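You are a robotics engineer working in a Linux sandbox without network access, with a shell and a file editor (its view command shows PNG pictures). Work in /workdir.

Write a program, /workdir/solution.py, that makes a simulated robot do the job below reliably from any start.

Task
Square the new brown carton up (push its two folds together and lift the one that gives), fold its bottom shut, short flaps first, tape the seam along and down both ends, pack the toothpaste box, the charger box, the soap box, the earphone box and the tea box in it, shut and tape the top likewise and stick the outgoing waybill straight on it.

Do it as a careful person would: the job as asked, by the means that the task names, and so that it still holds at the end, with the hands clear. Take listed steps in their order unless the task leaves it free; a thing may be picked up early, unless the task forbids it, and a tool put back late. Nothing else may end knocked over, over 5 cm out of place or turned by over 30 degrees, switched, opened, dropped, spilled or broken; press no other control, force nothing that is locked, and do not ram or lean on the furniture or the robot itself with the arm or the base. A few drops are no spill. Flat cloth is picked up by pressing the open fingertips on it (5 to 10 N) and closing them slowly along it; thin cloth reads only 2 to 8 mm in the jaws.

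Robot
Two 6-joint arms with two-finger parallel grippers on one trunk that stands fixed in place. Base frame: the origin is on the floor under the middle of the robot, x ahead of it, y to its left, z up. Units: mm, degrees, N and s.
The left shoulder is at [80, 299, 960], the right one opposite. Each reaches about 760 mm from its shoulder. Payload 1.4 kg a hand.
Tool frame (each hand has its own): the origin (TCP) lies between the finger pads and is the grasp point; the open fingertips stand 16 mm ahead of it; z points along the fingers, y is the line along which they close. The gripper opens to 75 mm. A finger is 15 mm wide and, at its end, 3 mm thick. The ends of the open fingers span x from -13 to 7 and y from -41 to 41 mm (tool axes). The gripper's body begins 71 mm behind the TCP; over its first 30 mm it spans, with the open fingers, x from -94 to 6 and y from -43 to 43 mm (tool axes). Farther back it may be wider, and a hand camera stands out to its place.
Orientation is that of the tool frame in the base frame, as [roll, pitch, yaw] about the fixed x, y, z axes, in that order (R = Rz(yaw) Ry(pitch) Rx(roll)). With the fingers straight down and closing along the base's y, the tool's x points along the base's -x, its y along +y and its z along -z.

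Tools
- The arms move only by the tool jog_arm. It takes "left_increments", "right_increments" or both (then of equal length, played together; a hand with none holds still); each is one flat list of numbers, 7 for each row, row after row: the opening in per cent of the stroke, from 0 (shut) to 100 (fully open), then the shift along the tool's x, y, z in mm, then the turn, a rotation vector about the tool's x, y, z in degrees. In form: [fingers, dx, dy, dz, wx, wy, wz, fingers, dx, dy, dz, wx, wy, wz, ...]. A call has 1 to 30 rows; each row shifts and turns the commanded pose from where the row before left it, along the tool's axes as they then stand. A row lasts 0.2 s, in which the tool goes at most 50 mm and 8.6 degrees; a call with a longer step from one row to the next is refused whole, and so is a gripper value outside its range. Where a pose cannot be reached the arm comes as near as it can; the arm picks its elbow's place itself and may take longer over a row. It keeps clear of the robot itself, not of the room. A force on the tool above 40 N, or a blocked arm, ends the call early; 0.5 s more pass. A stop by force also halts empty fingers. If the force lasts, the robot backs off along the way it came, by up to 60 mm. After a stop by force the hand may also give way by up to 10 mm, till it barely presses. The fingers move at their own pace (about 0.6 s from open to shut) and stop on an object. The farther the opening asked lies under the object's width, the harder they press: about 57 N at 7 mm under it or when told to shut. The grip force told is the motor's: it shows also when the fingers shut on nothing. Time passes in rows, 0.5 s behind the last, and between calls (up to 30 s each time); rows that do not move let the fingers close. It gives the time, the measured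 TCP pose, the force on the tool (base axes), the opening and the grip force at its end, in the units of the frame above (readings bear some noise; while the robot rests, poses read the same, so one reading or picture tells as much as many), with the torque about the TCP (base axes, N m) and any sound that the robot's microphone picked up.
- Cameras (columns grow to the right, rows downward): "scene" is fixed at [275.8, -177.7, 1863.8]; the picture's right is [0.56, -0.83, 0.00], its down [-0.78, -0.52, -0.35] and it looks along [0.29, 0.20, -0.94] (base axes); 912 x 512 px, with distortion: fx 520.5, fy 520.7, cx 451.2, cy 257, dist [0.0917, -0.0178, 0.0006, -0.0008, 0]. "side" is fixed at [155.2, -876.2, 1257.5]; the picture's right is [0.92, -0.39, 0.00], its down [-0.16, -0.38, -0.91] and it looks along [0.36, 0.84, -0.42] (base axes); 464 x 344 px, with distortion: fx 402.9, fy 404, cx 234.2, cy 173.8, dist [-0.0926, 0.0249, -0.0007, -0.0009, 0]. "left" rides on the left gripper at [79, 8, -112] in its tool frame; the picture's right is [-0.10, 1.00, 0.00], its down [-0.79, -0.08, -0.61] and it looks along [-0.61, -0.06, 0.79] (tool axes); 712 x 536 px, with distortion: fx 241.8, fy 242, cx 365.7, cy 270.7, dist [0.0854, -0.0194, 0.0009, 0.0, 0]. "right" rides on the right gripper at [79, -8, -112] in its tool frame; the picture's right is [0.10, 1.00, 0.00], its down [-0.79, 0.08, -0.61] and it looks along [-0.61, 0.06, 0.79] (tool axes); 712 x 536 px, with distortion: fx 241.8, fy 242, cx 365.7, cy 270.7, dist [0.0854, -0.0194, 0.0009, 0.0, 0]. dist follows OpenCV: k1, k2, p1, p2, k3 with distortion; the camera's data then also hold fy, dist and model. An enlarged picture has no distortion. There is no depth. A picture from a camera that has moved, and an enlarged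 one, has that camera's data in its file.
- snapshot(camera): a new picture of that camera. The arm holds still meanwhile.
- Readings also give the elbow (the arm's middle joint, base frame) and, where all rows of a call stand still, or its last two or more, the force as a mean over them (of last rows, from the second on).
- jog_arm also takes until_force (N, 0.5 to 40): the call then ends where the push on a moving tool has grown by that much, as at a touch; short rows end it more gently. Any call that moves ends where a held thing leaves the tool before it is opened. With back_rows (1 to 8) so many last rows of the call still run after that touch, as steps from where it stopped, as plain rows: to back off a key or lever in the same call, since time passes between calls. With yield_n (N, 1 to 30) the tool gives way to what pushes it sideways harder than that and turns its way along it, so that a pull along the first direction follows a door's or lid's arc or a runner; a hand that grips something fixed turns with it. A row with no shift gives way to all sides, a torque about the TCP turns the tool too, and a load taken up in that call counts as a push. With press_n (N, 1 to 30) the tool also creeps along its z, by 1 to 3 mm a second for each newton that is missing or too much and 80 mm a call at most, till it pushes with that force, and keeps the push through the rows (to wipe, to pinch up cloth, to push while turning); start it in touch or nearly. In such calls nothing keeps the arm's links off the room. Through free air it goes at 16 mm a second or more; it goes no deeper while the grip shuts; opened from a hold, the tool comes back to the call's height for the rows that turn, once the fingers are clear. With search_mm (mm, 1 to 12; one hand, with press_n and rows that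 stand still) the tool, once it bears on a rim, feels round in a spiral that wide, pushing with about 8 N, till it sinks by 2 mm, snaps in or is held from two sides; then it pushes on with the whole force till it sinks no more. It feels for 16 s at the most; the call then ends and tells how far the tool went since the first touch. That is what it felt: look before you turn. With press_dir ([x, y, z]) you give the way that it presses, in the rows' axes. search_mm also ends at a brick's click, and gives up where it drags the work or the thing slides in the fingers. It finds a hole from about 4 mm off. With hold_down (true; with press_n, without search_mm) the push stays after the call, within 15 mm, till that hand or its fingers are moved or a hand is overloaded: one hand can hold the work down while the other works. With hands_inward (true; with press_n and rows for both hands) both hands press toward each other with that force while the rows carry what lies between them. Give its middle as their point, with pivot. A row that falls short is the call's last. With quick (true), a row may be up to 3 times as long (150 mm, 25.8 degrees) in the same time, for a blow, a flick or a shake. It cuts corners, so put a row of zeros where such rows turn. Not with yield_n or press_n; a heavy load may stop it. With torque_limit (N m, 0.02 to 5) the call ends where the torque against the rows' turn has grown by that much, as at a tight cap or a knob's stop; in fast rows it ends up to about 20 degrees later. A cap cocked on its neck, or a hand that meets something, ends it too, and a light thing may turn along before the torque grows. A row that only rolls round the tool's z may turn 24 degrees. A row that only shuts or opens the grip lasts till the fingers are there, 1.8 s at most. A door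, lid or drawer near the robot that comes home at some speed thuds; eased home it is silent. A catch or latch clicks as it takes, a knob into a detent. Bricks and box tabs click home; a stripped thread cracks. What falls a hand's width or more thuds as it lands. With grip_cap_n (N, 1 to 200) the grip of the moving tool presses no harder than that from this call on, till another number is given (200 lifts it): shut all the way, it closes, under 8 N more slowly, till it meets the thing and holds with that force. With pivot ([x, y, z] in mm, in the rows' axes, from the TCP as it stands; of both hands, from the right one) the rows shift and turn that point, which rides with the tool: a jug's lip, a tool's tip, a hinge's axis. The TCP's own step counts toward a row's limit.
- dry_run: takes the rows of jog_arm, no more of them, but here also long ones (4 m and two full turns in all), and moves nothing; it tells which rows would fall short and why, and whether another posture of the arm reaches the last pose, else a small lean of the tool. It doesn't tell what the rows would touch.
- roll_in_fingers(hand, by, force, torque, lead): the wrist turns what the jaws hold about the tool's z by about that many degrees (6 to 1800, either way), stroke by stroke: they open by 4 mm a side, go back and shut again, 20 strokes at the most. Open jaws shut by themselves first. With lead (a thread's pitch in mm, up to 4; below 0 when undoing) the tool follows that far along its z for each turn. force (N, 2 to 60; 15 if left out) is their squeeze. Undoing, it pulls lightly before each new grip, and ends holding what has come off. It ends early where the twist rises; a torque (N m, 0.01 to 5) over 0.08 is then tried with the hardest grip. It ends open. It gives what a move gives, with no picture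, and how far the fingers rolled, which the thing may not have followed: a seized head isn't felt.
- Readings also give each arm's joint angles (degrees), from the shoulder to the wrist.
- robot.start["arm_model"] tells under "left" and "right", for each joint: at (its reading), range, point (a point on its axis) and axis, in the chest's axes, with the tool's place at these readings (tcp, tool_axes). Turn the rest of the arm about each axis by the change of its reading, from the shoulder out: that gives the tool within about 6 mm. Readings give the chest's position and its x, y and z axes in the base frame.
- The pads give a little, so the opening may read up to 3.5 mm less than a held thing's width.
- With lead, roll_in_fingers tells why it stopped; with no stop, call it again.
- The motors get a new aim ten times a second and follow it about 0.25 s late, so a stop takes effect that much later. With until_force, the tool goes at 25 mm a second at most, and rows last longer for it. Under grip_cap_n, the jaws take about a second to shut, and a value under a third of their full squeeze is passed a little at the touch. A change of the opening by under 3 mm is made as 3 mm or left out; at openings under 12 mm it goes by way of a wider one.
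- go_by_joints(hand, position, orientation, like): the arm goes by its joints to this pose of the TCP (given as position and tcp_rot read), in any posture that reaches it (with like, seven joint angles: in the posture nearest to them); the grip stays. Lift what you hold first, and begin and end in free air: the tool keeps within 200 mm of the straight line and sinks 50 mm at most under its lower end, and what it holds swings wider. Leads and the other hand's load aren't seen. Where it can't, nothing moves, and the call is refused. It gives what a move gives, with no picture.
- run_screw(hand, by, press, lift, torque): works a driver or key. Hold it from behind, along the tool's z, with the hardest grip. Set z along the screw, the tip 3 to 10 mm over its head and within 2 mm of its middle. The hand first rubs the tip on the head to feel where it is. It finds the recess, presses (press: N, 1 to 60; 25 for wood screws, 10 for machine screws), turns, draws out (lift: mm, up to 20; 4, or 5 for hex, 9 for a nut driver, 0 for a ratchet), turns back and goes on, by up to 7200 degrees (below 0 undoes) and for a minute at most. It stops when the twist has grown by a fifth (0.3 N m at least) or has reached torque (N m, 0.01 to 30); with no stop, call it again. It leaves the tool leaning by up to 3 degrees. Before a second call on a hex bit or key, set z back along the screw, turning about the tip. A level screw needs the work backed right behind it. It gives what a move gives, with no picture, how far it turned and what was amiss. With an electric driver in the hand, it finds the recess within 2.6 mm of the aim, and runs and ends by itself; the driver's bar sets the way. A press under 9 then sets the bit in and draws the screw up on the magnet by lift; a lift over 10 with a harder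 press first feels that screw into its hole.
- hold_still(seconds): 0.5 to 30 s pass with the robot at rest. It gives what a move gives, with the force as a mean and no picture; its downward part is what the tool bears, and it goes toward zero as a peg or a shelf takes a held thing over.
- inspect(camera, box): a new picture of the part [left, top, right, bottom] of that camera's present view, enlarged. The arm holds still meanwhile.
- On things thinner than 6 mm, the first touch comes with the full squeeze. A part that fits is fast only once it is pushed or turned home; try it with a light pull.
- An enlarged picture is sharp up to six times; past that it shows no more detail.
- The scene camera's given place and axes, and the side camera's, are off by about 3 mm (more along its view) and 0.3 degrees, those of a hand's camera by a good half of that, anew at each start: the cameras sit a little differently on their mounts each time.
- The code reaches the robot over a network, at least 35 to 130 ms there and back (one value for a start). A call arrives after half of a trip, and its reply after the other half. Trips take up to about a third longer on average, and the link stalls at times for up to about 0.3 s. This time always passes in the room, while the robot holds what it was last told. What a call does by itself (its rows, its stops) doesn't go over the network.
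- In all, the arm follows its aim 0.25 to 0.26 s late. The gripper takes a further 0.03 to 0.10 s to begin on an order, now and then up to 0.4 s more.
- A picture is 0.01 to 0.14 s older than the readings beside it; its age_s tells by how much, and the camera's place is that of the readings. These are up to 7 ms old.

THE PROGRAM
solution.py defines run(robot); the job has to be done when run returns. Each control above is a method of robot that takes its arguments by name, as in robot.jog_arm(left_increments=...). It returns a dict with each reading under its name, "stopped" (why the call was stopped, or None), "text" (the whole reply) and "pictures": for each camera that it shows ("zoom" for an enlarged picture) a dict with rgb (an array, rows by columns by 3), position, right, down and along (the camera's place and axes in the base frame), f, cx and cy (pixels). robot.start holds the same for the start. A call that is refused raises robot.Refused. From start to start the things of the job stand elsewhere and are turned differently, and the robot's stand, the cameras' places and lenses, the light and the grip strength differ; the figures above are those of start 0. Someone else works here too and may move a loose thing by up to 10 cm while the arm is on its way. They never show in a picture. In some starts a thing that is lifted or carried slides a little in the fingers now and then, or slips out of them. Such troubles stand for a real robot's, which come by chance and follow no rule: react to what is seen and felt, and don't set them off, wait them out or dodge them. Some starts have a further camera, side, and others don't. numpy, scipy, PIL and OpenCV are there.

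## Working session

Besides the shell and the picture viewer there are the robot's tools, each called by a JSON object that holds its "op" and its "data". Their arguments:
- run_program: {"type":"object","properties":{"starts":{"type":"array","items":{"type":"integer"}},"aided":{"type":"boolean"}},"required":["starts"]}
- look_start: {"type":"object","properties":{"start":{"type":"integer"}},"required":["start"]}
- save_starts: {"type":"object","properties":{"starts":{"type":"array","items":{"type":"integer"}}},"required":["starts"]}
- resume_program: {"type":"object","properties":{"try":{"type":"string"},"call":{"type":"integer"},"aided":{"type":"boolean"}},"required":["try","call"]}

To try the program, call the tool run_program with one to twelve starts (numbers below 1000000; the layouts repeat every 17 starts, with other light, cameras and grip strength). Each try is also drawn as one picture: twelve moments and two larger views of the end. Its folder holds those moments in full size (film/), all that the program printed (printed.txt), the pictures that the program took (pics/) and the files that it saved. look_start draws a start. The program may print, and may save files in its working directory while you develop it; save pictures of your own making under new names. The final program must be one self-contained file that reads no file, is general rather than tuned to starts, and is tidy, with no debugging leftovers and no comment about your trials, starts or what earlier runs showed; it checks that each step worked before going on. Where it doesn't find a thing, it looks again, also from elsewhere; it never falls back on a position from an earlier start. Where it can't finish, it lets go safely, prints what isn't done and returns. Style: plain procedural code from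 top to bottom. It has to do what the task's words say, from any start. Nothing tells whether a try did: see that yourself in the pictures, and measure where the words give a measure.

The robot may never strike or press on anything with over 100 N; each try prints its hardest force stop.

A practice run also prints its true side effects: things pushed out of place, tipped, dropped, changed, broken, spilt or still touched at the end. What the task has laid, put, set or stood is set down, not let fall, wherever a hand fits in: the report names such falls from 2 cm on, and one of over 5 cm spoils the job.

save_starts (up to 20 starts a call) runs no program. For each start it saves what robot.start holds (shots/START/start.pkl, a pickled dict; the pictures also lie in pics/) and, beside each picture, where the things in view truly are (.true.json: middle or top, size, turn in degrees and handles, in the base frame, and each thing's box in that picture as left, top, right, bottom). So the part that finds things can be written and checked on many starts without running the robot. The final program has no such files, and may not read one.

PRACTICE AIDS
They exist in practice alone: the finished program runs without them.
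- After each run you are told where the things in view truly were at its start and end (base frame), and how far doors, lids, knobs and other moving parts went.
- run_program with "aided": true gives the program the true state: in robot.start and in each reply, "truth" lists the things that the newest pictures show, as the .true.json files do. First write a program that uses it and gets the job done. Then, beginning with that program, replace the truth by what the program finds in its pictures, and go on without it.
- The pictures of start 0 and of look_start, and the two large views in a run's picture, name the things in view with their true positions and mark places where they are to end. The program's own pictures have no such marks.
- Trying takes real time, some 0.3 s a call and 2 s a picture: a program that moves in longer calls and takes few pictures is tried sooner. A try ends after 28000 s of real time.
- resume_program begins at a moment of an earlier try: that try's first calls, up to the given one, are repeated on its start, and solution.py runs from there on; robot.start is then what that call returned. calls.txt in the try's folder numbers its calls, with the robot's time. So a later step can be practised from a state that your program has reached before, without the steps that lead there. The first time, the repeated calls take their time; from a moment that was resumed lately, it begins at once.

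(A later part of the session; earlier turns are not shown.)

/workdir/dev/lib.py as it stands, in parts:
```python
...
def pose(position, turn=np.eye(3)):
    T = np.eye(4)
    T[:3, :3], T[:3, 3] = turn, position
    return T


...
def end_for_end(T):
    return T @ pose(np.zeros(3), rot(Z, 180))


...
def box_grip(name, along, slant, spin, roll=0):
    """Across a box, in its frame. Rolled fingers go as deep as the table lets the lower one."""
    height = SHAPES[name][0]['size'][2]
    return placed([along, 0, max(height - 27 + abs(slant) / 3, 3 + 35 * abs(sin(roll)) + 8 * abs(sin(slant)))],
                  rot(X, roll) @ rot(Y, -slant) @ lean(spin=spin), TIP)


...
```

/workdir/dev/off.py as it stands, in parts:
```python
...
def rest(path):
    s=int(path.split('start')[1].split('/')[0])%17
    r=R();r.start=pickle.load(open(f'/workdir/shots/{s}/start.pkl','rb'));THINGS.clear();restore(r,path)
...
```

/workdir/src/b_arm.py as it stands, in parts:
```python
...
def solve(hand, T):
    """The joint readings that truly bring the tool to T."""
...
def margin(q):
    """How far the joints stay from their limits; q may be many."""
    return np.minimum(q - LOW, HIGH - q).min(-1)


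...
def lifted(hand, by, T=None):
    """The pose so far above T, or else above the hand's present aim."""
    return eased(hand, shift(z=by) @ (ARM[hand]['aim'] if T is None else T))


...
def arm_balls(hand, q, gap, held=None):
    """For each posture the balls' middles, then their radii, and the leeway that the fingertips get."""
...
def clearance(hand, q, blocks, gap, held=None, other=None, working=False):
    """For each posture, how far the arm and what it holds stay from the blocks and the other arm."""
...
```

```bash
cd /workdir && awk '$1>553 && $1<606' runs/118_start52/trace.txt | grep -v "settle<" | cut -c1-125 | head -24; python - <<'E'
import sys; sys.path.insert(0,'/workdir/dev')
from off import *
rest('118_start60/s11');name='toothpaste box'
options = [(slant, spin, roll) for slant in range(-60, 61, 10) for spin in (0, 180) for roll in range(-24, 25, 4)]
T=pose([203,384,750],rot(Z,70))
for E in (T,end_for_end(T)):
  for k in (141,195):
    g=box_grip(name,0,*options[k]);o=[]
    for h in (85,70,48,0):
        q=solve('left',lifted('left',h,E@g));m,r,lee=arm_balls('left',q,75)
        c=[clearance('left',q,[b],75)[0] for b in ROOM[:2]+ROOM[3:4]]
        o.append((round(margin(q)),*np.round(c).astype(int).tolist()))
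    print(options[k],o)
E
```

```text
557.0 travel<pick<take_gun r at [ 332 -241  844] off [ 2 -1  0] give 4 F [2 0 0] gap 68.0
560.2 follow<reach_round<pick r at [ 330 -240  805] off [-1 -2 -2] give 5 F [ 0 -1  3] gap 68.0
566.0 follow<reach_round<pick r at [ 333 -238  779] off [2 0 0] give 4 F [0 0 3] gap 68.0
567.3 follow<reach_round<pick r at [ 346 -232  766] off [15  6  7] give 20 F [-2 -1  4] gap 68.0
573.7 fingers<pick<take_gun r at [ 321 -241  755] off [-10  -3  -4] give 5 F [1 0 0] gap 21.8
575.5 follow<pick<take_gun r at [ 311 -245  819] off [-20  -8 -10] give 15 F [ 0  1 -6] gap 21.8
579.0 travel<hold_seam<tape_seam l at [350 -36 991] off [-2  0 -4] give 4 F [-1  2  1] gap 52.8
582.3 follow<back_off<carton_moved l at [350 -37 994] off [-1  0 -2] give 1 F [-2  3 -2] gap 52.8
583.8 fingers<back_off<carton_moved l at [350 -37 994] off [-1  0 -2] give 2 F [-3  3 -2] gap 71.8
585.2 follow<back_off<carton_moved l at [ 329  -24 1019] off [-2 -1 -2] give 10 F [ 1  1 -2] gap 71.8
586.4 follow<back_off<carton_moved l at [ 330  -24 1043] off [-1  0 -3] give 1 F [ 0  2 -2] gap 71.8
589.2 travel<park<carton_moved l at [202 297 996] off [-1 -3  2] give 4 F [ 2 -2  2] gap 71.8
590.2 follow<back_off<carton_moved r at [ 344 -436  837] off [-5 -1 -4] give 8 F [-3  0 -2] gap 21.8
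591.6 follow<back_off<carton_moved r at [ 349 -435  871] off [-2 -1 -5] give 16 F [ 0  0 -7] gap 21.8
592.7 follow<back_off<carton_moved r at [ 349 -435  897] off [-2 -1 -4] give 16 F [ 0  0 -7] gap 21.8
601.7 travel<park<carton_moved r at [  25 -343 1006] off [ 13 -77  -7] give 43 F [ 9 -9  4] gap 22.0
605.5 travel<hold_seam<hold_seam l at [364 -26 994] off [ 0  0 -1] give 6 F [-1  2  2] gap 52.8
(-10, 0, 20) [(24, 18, 11, 47), (28, 3, 9, 46), (33, -6, 9, 44), (40, -5, 10, 39)]
(10, 180, -24) [(-30, -6, -4, -29), (-30, -13, -15, -40), (-30, -26, -27, -41), (-30, -56, -55, -45)]
(-10, 0, 20) [(-24, -5, -3, -22), (-24, -12, -13, -30), (-24, -24, -25, -30), (-24, -53, -52, -43)]
(10, 180, -24) [(21, 23, 15, 46), (25, 8, 11, 45), (30, -4, 11, 43), (41, -4, 11, 38)]
```

```bash
cd /workdir && ls && wc -l src/*
```

```text
a.txt
an1.py
an10.py
an11.py
an12.py
an13.py
an2.py
an3.py
an4.py
an5.py
an6.py
an7.py
an8.py
an9.py
b.txt
build.py
cn.py
dev
dg.py
e1.py
e10.py
e11.py
e12.py
e13.py
e14.py
e2.py
e3.py
e4.py
e5.py
e6.py
e7.py
e8.py
e9.py
ed.py
full.py
mont.py
pics
pk.py
pp.sh
res.py
runs
shots
solution.py
src
src_bak111
start0
t1.py
t10.py
t11.py
t12.py
t13.py
t14.py
t15.py
t16.py
t17.py
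t18.py
t19.py
t2.py
t20.py
t21.py
t22.py
t23.py
t24.py
t25.py
t26.py
t27.py
t28.py
t29.py
t3.py
t4.py
t5.py
t6.py
t7.py
t8.py
t9.py
view
   108 src/a_base.py
   399 src/b_arm.py
    81 src/c_carton.py
    91 src/c_room.py
   160 src/d_see.py
   363 src/e_find.py
   293 src/g_open.py
   224 src/h_flaps.py
   129 src/i_pick.py
   181 src/j_tape.py
   162 src/k_pack.py
   134 src/l_label.py
    86 src/m_run.py
  2411 total
```

```bash
cd /workdir && cat src/a_base.py src/b_arm.py
```

```text
"""Squares up a carton, tapes its bottom, packs five boxes, tapes its top and labels it.

Units are mm, degrees and N. A pose is a 4 x 4 matrix in the base frame.
"""
from contextlib import suppress

import cv2
import numpy as np
from scipy.optimize import least_squares
from scipy.spatial.transform import Rotation

HANDS = ('left', 'right')
SIDE = {'left': 1.0, 'right': -1.0}
X, Y, Z = np.eye(3)
STATE = {}
ARM = {}


# ---------------------------------------------------------------- geometry

def rot(axis, degrees):
    a = np.asarray(axis, float) / np.linalg.norm(axis)
    k = np.array([[0, -a[2], a[1]], [a[2], 0, -a[0]], [-a[1], a[0], 0]])
    return np.eye(3) + sin(degrees) * k + (1 - cos(degrees)) * k @ k


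def sin(degrees):
    return np.sin(np.radians(degrees))


def cos(degrees):
    return np.cos(np.radians(degrees))


def wrap(degrees, period=360):
    return (degrees + period / 2) % period - period / 2


def heading(vector):
    return np.degrees(np.arctan2(vector[1], vector[0]))


def unit(vector):
    return vector / (np.linalg.norm(vector, axis=-1, keepdims=True) + 1e-12)


def pose(position, turn=np.eye(3)):
    T = np.eye(4)
    T[:3, :3], T[:3, 3] = turn, position
    return T


def shift(x=0.0, y=0.0, z=0.0):
    return pose([x, y, z])


def inv(T):
    return pose(-T[:3, :3].T @ T[:3, 3], T[:3, :3].T)


def xf(T, points):
    return np.asarray(points) @ T[:3, :3].T + T[:3, 3]


def to_vector(R):
    return np.degrees(Rotation.from_matrix(R).as_rotvec())


def from_vector(w):
    return Rotation.from_rotvec(np.radians(w)).as_matrix()


def axes(z, y):
    """The rotation with this z axis whose y axis lies as near to y as it can."""
    z = unit(np.asarray(z, float))
    y = unit(y - z * (y @ z))
    return np.array([np.cross(y, z), y, z]).T


def lean(towards=0.0, tilt=0.0, spin=0.0):
    """Fingers tilted from straight down towards a heading, then spun about their own axis."""
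    return rot(Z, towards) @ rot(Y, -tilt) @ np.diag([-1.0, 1, -1]) @ rot(Z, spin)


def placed(point, turn, at):
    """The pose with this rotation that brings its own point `at` to `point`."""
    return pose(np.asarray(point, float) - turn @ at, turn)


def blend(A, B, t, at=np.zeros(3)):
    turn = A[:3, :3] @ from_vector(to_vector(A[:3, :3].T @ B[:3, :3]) * t)
    return placed(xf(A, at) * (1 - t) + xf(B, at) * t, turn, at)


def rows_between(A, B, step, turn):
    angle = np.degrees(np.arccos(np.clip((np.sum(A[:3, :3] * B[:3, :3]) - 1) / 2, -1, 1)))
    return max(np.linalg.norm(B[:3, 3] - A[:3, 3]) / step, angle / turn)


def block(middle, yaw, size):
    """An obstacle: its middle, its axes and its half sizes."""
    return np.array(middle, float), rot(Z, yaw), np.array(size) / 2


def fail(why):
    raise RuntimeError(why)


# ---------------------------------------------------------------- the arms' model

LOW = np.array([-148.0, -88, 28, -88, 2, -118])
HIGH = np.array([173.0, 118, 170, 88, 178, 118])
UPRIGHT = np.array([0.0, 0, 90, 0, 90, 0])
STIFFNESS = np.radians([80.0, 80, 80, 10, 10, 10])      # N m per degree
FRICTION = np.array([0.22, 0.78, 0.62, 0.72, 0.5, 0.4])  # degrees by which a joint trails
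MOST_LAG = np.array([9.0, 9, 9, 15.5, 20, 20])          # degrees; much more, and the robot takes the arm for blocked
TIP = np.array([-3.0, 0, 16])


def joint_lines(hand):
    s, y = SIDE[hand], 300 * SIDE[hand]
    points = np.array([[60, y, 960], [80, y, 960], [80, y, 1224], [325, y, 1284], [399, y, 1284], [434.3, y, 1284]])
    lines = np.array([[0, 0, -s], [0, 1, 0], [0, 1, 0], [0, 1, 0], [0, 0, s], [-s, 0, 0]])
    cross = np.array([np.cross(a, np.eye(3)).T for a in lines])
    return points, lines, cross, pose([565.3, y, 1240], rot(Y, 90))


JOINTS = {hand: joint_lines(hand) for hand in HANDS}


def links(hand, q):
    """How each link has moved from the upright posture, and the tool's pose; q may be many."""
    points, _, cross, tool = JOINTS[hand]
    t = np.radians(np.asarray(q) - UPRIGHT)[..., None, None]
    M = np.zeros(t.shape[:-2] + (4, 4))
    M[..., :3, :3] = np.eye(3) + np.sin(t) * cross + (1 - np.cos(t)) * (cross @ cross)
    M[..., :3, 3] = points - (M[..., :3, :3] @ points[:, :, None])[..., 0]
    M[..., 3, 3] = 1
    for j in range(1, 6):
        M[..., j, :, :] = M[..., j - 1, :, :] @ M[..., j, :, :]
    return M, M[..., 5, :, :] @ tool


def levers(hand, q):
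    """The tool's pose, and a point on each joint's axis and its direction."""
    points, lines = JOINTS[hand][:2]
    M, T = links(hand, q)
    return T, (M[:, :3, :3] @ points[:, :, None])[..., 0] + M[:, :3, 3], (M[:, :3, :3] @ lines[:, :, None])[..., 0]


def torques(hand, q, loads):
    """Joint torques with which points of the tool exert these forces."""
    T, points, lines = levers(hand, q)
    return sum((np.sum(lines * np.cross(xf(T, at) - points, force), 1) / 1000 for force, at in loads), np.zeros(6))


def tool_pose(hand, q, errors=None):
    """Where the tool truly is at these joint readings, given the arm's calibrated errors."""
    errors = ARM[hand]['errors'] if errors is None else errors
    T, _, lines = levers(hand, q + errors[:6])
    return pose(T[:3, 3], from_vector(errors[6:9] @ lines[3:]) @ T[:3, :3])


def posture(hand, T):
    """The joint angles at which an ideal arm has its tool at T; T may be many. Out of reach, the elbow is straight."""
    side, R = SIDE[hand], T[..., :3, :3]
    x, y, z = np.moveaxis(T[..., :3, 3] + R @ [-44, 0, -166.3] - [60, 300 * side, 960], -1, 0)
    swing = np.arctan2(y, x)[..., None]
    ahead = np.cos(swing) * R[..., 0, :] + np.sin(swing) * R[..., 1, :]
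    across = np.cos(swing) * R[..., 1, :] - np.sin(swing) * R[..., 0, :]
    pitch = wrap(np.degrees(np.arctan2(-R[..., 2, 2], ahead[..., 2])) - 45) + 45
    out, up = np.hypot(x, y) - 20 - 74 * cos(pitch), z + 74 * sin(pitch)
    bend = np.degrees(np.arccos(np.clip((out ** 2 + up ** 2 - 264 ** 2 - 252.24 ** 2) / (2 * 264 * 252.24), -1, 1)))
    shoulder = np.degrees(np.arctan2(out, up) - np.arctan2(252.24 * sin(bend), 264 + 252.24 * cos(bend)))
    return np.stack([-side * np.degrees(swing[..., 0]), shoulder, bend + 13.76, pitch - shoulder - bend + 76.24,
                     90 + side * np.degrees(np.arcsin(np.clip(across[..., 2], -1, 1))),
                     -side * np.degrees(np.arctan2(across[..., 0], across[..., 1]))], -1)


def solve(hand, T):
    """The joint readings that truly bring the tool to T."""
    ideal = T
    for _ in range(3):
        q = posture(hand, ideal) - ARM[hand]['errors'][:6]
        ideal = pose(T[:3, 3], links(hand, q + ARM[hand]['errors'][:6])[1][:3, :3] @ tool_pose(hand, q)[:3, :3].T @ T[:3, :3])
    return q


def margin(q):
    """How far the joints stay from their limits; q may be many."""
    return np.minimum(q - LOW, HIGH - q).min(-1)


def eased(hand, T, tip=TIP):
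    """The pose T, with the fingers leaned away from the shoulder about their tips as far as the wrist needs; T may be many."""
    poses, angles = np.reshape(T, (-1, 4, 4)), np.arange(0, 25, 3)
    tips = poses[:, :3] @ np.r_[tip, 1]
    pivots = unit(np.cross(tips - JOINTS[hand][0][0], Z))
    tries = np.array([poses] * len(angles))
    tries[..., :3, :3] = [from_vector(pivots * angle) @ poses[:, :3, :3] for angle in angles]
    tries[..., :3, 3] = tips - tries[..., :3, :3] @ tip
    best = np.argmax(np.minimum(margin(posture(hand, tries)), 14) - angles[:, None] / 20, 0)
    return tries[best, np.arange(len(poses))].reshape(np.shape(T))


def lifted(hand, by, T=None):
    """The pose so far above T, or else above the hand's present aim."""
    return eased(hand, shift(z=by) @ (ARM[hand]['aim'] if T is None else T))


# ---------------------------------------------------------------- keeping clear

def hand_balls(gap):
    """Balls (x, y, z, radius in the tool frame) that fill the fingers, the gripper, its camera and the wrist."""
    balls = [(x, y, z, 22) for x in (-74, -44, -14) for y in (-24, 24) for z in (-92, -116)]
    balls += [(x, y, z, 9) for x in (-87, -1) for y in (-36, 36) for z in (-78, -96)]
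    balls += [(79, 0, -118, 22), (50, 0, -122, 12), (20, 0, -126, 12), (-44, 0, -140, 38), (-44, 0, -170, 42)]
    for z in (12, 0, -14, -28, -44, -60):
        r = max(4, 1.5 + 0.13 * (16 - z))
        for x in np.arange(7 - r, r - 13 - 0.9 * (12 - z), -1.7 * r):
            balls += [(x, side * (gap / 2 + r - 2), z, r) for side in (-1, 1)]
    return np.array(balls, float)


def arm_balls(hand, q, gap, held=None):
    """For each posture the balls' middles, then their radii, and the leeway that the fingertips get."""
    M, T = links(hand, np.atleast_2d(q))
    tool = hand_balls(gap) if held is None else np.r_[hand_balls(gap), held]
    points = JOINTS[hand][0]
    parts = [(T, tool[:, :3]), (M[:, 3], points[4:5] + 64 * Z), (M[:, 2], np.linspace(points[2], points[3], 6)),
             (M[:, 1], np.linspace(points[1], points[2], 5)[2:4])]
    middles = np.concatenate([p @ F[:, :3, :3].transpose(0, 2, 1) + F[:, None, :3, 3] for F, p in parts], 1)
    leeway = np.zeros(middles.shape[1])
    leeway[:len(hand_balls(gap))] = np.clip(34 - 0.45 * (16 - hand_balls(gap)[:, 2]), 0, None)
    return middles.astype('f4'), np.r_[tool[:, 3], 37, np.full(8, 42.0)], leeway


def as_obstacle(hand, q, gap, held=None):
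    middles, radii, _ = arm_balls(hand, q, gap, held)
    keep = (radii > 11) | (np.arange(len(radii)) % 5 == 0)
    return middles[:, keep].reshape(-1, 3), np.tile(np.maximum(radii[keep], 10), len(middles))


def clearance(hand, q, blocks, gap, held=None, other=None, working=False):
    """For each posture, how far the arm and what it holds stay from the blocks and the other arm."""
    middles, radii, leeway = arm_balls(hand, q, gap, held)
    far = np.full(middles.shape[:2], 1e3, 'f4')
    for middle, turn, half in blocks:
        x, y, z = np.abs((middles - np.float32(middle)) @ np.float32(turn)).transpose(2, 0, 1) - np.float32(half)[:, None, None]
        outside = np.sqrt(np.maximum(x, 0) ** 2 + np.maximum(y, 0) ** 2 + np.maximum(z, 0) ** 2)
        far = np.minimum(far, outside + np.minimum(np.maximum(np.maximum(x, y), z), 0))
    if other is not None:
        squares = (middles ** 2).sum(2)[..., None] - 2 * middles @ other[0].T + (other[0] ** 2).sum(1)
        far = np.minimum(far, (np.sqrt(np.maximum(squares, 0)) - other[1]).min(2) - 15)
    return (far - radii + leeway * working).min(1)


def rate(hand, ways, blocks, gap, held=None, other=None):
    """For each way, a row of tool poses, the least of its joints' margin and its clearance."""
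    q = posture(hand, np.array(ways))
    score = 1.5 * margin(q).min(1)
    for k in range(q.shape[1]):
        good = score > -3
        if good.any():
            score[good] = np.minimum(score[good], clearance(hand, q[good, k], blocks, gap, held, other, True))
    return score


def other_hand(hand):
    return HANDS[hand == 'left']


def other_arm(hand):
    other = other_hand(hand)
    return as_obstacle(other, joints(other), finger_gap(other), ARM[other]['held'])


def route(hand, start, end, blocks, gap, room=28):
    """Postures from start to end between which the joints can move evenly without touching anything."""
    other, held = other_arm(hand), ARM[hand]['held']
    weights = np.array([7, 7, 6, 4, 3, 1.5])

    def far(q):
        return clearance(hand, q, blocks, gap, held, other)

    def length(step):
        return np.linalg.norm(step * weights, axis=-1)

    def free(a, b):
        q = np.linspace(a, b, int(length(b - a) / 15) + 2)
        need = np.minimum(ends[0] + 0.08 * length(q - start), ends[1] + 0.08 * length(q - end)) - 3
        return (far(q) >= np.minimum(room, need)).all()

    ends = far(np.array([start, end]))
    if free(start, end):
        return [start, end]
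    chance = np.random.default_rng(1)
    t = chance.random((600, 1))
    vias = start * (1 - t) + end * t + chance.normal(size=(600, 6)) * chance.uniform(4, 35, (600, 1))
    vias = np.clip(vias, LOW + 5, HIGH - 5)
    vias = vias[far(vias) > room]
    outward, inward = [], []
    for via in vias[np.argsort(length(vias - start) + length(vias - end))][:200]:
        out, home = free(start, via), free(via, end)
        if out and home:
            return [start, via, end]
        outward += [via] * bool(out)
        inward += [via] * bool(home)
    for a in outward[:14]:
        for b in inward[:14]:
            if free(a, b):
                return [start, a, b, end]
    return route(hand, start, end, blocks, gap, room / 2) if room > 10 else fail(f'no clear way for the {hand} arm')


# ---------------------------------------------------------------- moving

def note(reply):
    if 'left_position' in reply:
        STATE['reply'] = reply
    STATE['heard'] += [line for line in reply.get('text', '').split('\n') if line.startswith('heard')]
    return reply


def heard(sound, since):
    return any(sound in line for line in STATE['heard'][since:])


def reading(hand, reply=None):
    reply = reply or STATE['reply']
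    return pose(reply[hand + '_position'], Rotation.from_euler('xyz', reply[hand + '_tcp_rot'], degrees=True).as_matrix())


def joints(hand):
    return posture(hand, reading(hand))


def where(hand):
    return tool_pose(hand, joints(hand))


def finger_gap(hand):
    return STATE['reply'][hand + '_finger_gap']


def take_stock(hand):
    """Makes the place where the arm stands its aim, as the robot does after a stop."""
    ARM[hand].update(sent=reading(hand), q=joints(hand), aim=where(hand), force=np.zeros(3), way=np.zeros(6), trim=np.zeros(6), lag=np.zeros(6))


def begin(robot):
    STATE.update({'robot': robot, 'heard': [], 'whole': {}, 'table colour': {}, 'scene error': np.zeros(6), 'retries': 0, 'otherwise': [], 'walls': []})
    note(robot.start if 'left_position' in robot.start else robot.hold_still(seconds=0.5))
    for hand in HANDS:
        ARM[hand] = dict(errors=np.zeros(12), opening=100.0, point=TIP, weight=[], held=None, load=None)
        take_stock(hand)


def command(hand, q, force=np.zeros(3)):
    """The pose to ask of the soft arm so that it reaches q and exerts this force there, or as much of it as its joints allow."""
    arm = ARM[hand]
    arm['way'] = np.clip(arm['way'] + (q - arm['q']) / 0.15, -1, 1)
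    arm['q'], arm['force'] = q, force
    beyond = torques(hand, q, arm['weight']) / STIFFNESS + FRICTION * arm['way'] + arm['trim']
    give = torques(hand, q, [(force, arm['point'])]) / STIFFNESS
    beyond += give * np.clip((MOST_LAG - np.sign(give) * (arm['lag'] + beyond)) / (np.abs(give) + 1e-6), 0.7, 1).min()
    beyond = np.clip(beyond, np.minimum(0, -MOST_LAG - arm['lag']), np.maximum(0, MOST_LAG - arm['lag']))
    return links(hand, np.clip(q + beyond, LOW + 0.5, HIGH - 0.5))[1]


def cut_short(hands, reply):
    """Takes stock after a call that ended early. That is a trouble, unless the hands fell only a little short of their aims."""
    short = max(np.linalg.norm(off_aim(hand)) for hand in hands)
    debug('cut short:', round(short), reply['stopped'] or [line for line in reply['text'].split('\n') if 'out of reach' in line])
    for hand in hands:
        if not reply['stopped']:
            with suppress(STATE['robot'].Refused):
                note(STATE['robot'].go_by_joints(hand=hand, position=reply[hand + '_position'], orientation=reply[hand + '_tcp_rot']))
        take_stock(hand)
        if not reply['stopped']:
            ARM[hand]['sent'] = reading(hand, reply)
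    if reply['stopped'] or short > 30:
        fail(reply['stopped'] or 'an arm does not get where it should')


def send(tracks, openings=None, **options):
    """Plays rows of commanded poses, for one hand or both."""
    last = {hand: ARM[hand]['sent'] for hand in tracks}
    rows = []
    for k in range(len(next(iter(tracks.values())))):
        parts = int(max(rows_between(last[hand], tracks[hand][k], 49, 8.4) for hand in tracks)) + 1
        rows += [{hand: blend(last[hand], tracks[hand][k], (i + 1) / parts) for hand in tracks} for i in range(parts)]
        last = rows[-1]
    for hand, opening in (openings or {}).items():
        ARM[hand]['opening'] = float(opening)
    for first in range(0, len(rows), 30):
        increments = {hand + '_increments': [] for hand in tracks}
        for row in rows[first:first + 30]:
            for hand, T in row.items():
                step = inv(ARM[hand]['sent']) @ T
                increments[hand + '_increments'] += [ARM[hand]['opening'], *step[:3, 3].tolist(), *to_vector(step[:3, :3]).tolist()]
                ARM[hand]['sent'] = T
        reply = note(STATE['robot'].jog_arm(**increments, **options))
        if reply['stopped'] or 'out of reach' in reply['text']:
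            return cut_short(list(tracks), reply)
    for hand in tracks:
        ARM[hand]['lag'] = ARM[hand]['q'] - joints(hand)


def follow(step=25, turn=6, openings=None, **ways):
    """Moves the hands together in straight lines through their stations: poses, or (pose, force to exert)."""
    ways = {hand: way if isinstance(way, list) else [way] for hand, way in ways.items()}
    tracks = {hand: [] for hand in ways}
    for k in range(max(map(len, ways.values()))):
        goals = {hand: way[min(k, len(way) - 1)] for hand, way in ways.items()}
        goals = {hand: goal if isinstance(goal, tuple) else (goal, np.zeros(3)) for hand, goal in goals.items()}
        rows = int(max(max(rows_between(ARM[hand]['aim'], T, step, turn), np.linalg.norm(force - ARM[hand]['force']) * 4 / step)
                       for hand, (T, force) in goals.items())) + 1
        for hand, (T, force) in goals.items():
            arm = ARM[hand]
            before = arm['force']
            for t in np.arange(1, rows + 1) / rows:
                q = solve(hand, blend(arm['aim'], T, t, arm['point']))
                if margin(q) < -4:
                    for moved in ways:
                        take_stock(moved)
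                    fail(f'the {hand} arm cannot reach {T[:3, 3].round()}')
                tracks[hand].append(command(hand, q, before * (1 - t) + np.asarray(force) * t))
            arm['aim'] = T
    send(tracks, openings)


def travel(hand, T, blocks, opening=None):
    """Takes the hand to T through free air, by a way that keeps clear of the blocks and the other arm."""
    arm = ARM[hand]
    end = solve(hand, T)
    if margin(end) < -1:
        fail(f'the {hand} arm cannot reach {T[:3, 3].round()}')
    gap = max(finger_gap(hand), 0.75 * (opening or 0))
    way, track = route(hand, arm['q'], end, blocks, gap), []
    pace = (38, 6.5) if arm['held'] is None else (28, 5)
    arm['trim'] = arm['trim'] * bool(arm['weight'])
    for a, b in zip(way, way[1:]):
        q = np.linspace(a, b, 21)
        poses, care = links(hand, q)[1], 45 / np.clip(clearance(hand, q[1:], blocks, gap, arm['held']), 18, 45)
        rows = np.r_[0, np.cumsum(care * [rows_between(A, B, *pace) for A, B in zip(poses, poses[1:])])]
        track += [command(hand, a + (b - a) * t) for t in np.interp(np.linspace(0, rows[-1], int(rows[-1]) + 2)[1:], rows, np.linspace(0, 1, 21))]
    arm['aim'] = T
    send({hand: track}, None if opening is None else {hand: opening})


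def fingers(rows=3, **openings):
    send({hand: [ARM[hand]['sent']] * rows for hand in openings}, openings)


def off_aim(hand):
    """How far the hand's working point stands from where it should."""
    arm = ARM[hand]
    return xf(where(hand), arm['point']) - xf(arm['aim'], arm['point'])


def trim(hand, against=None, gain=1.0, turning=True):
    """Learns from the readings how far the arm stays off its aim, except along what it presses against."""
    arm = ARM[hand]
    free = arm['aim'] if turning else shift(*-off_aim(hand)) @ where(hand)
    free = free if against is None else pose(against * (off_aim(hand) @ against)) @ free
    arm['trim'] = np.clip(arm['trim'] + gain * (solve(hand, free) - joints(hand)), -7, 7)


def relax(hand):
    ARM[hand]['trim'] = np.zeros(6)


def settle(*hands, within=1.5):
    """Corrects the hands, in free air, until they stand where they should. A joint that has to turn back overcomes its friction anew."""
    for back_gain in (0.3, -0.5, -0.5, -0.5):
        off = [hand for hand in hands if np.linalg.norm(off_aim(hand)) > within]
        if not off:
            return
        for hand in off:
            arm = ARM[hand]
            error = solve(hand, arm['aim']) - joints(hand)
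            way = np.where(np.abs(error) > 0.12, np.sign(error), arm['way'])
            trim(hand, gain=np.where(way * arm['way'] < 0, back_gain, 1))
            arm['way'] = way
        send({hand: [command(hand, ARM[hand]['q'], ARM[hand]['force'])] for hand in off})


def touch_down(**poses):
    """Lowers the hands towards these poses until their tips bear on something. Tells how much higher than expected that is."""
    follow(6, **{hand: shift(z=7) @ T for hand, T in poses.items()})
    free, found = {hand: STATE['reply'][hand + '_contact_force'][2] for hand in poses}, {}
    for height in np.arange(4, -18, -3):
        follow(4, **{hand: shift(z=height) @ T for hand, T in poses.items() if hand not in found})
        for hand in set(poses) - set(found):
            if STATE['reply'][hand + '_contact_force'][2] > min(free[hand], 6) + 5.5:
                found[hand] = height + off_aim(hand)[2] + 1
        if len(found) == len(poses):
            debug('  touch', {hand: round(found[hand], 1) for hand in poses})
            return found
    return fail('the fingertips meet nothing')


def wait(seconds):
    note(STATE['robot'].hold_still(seconds=seconds))
```

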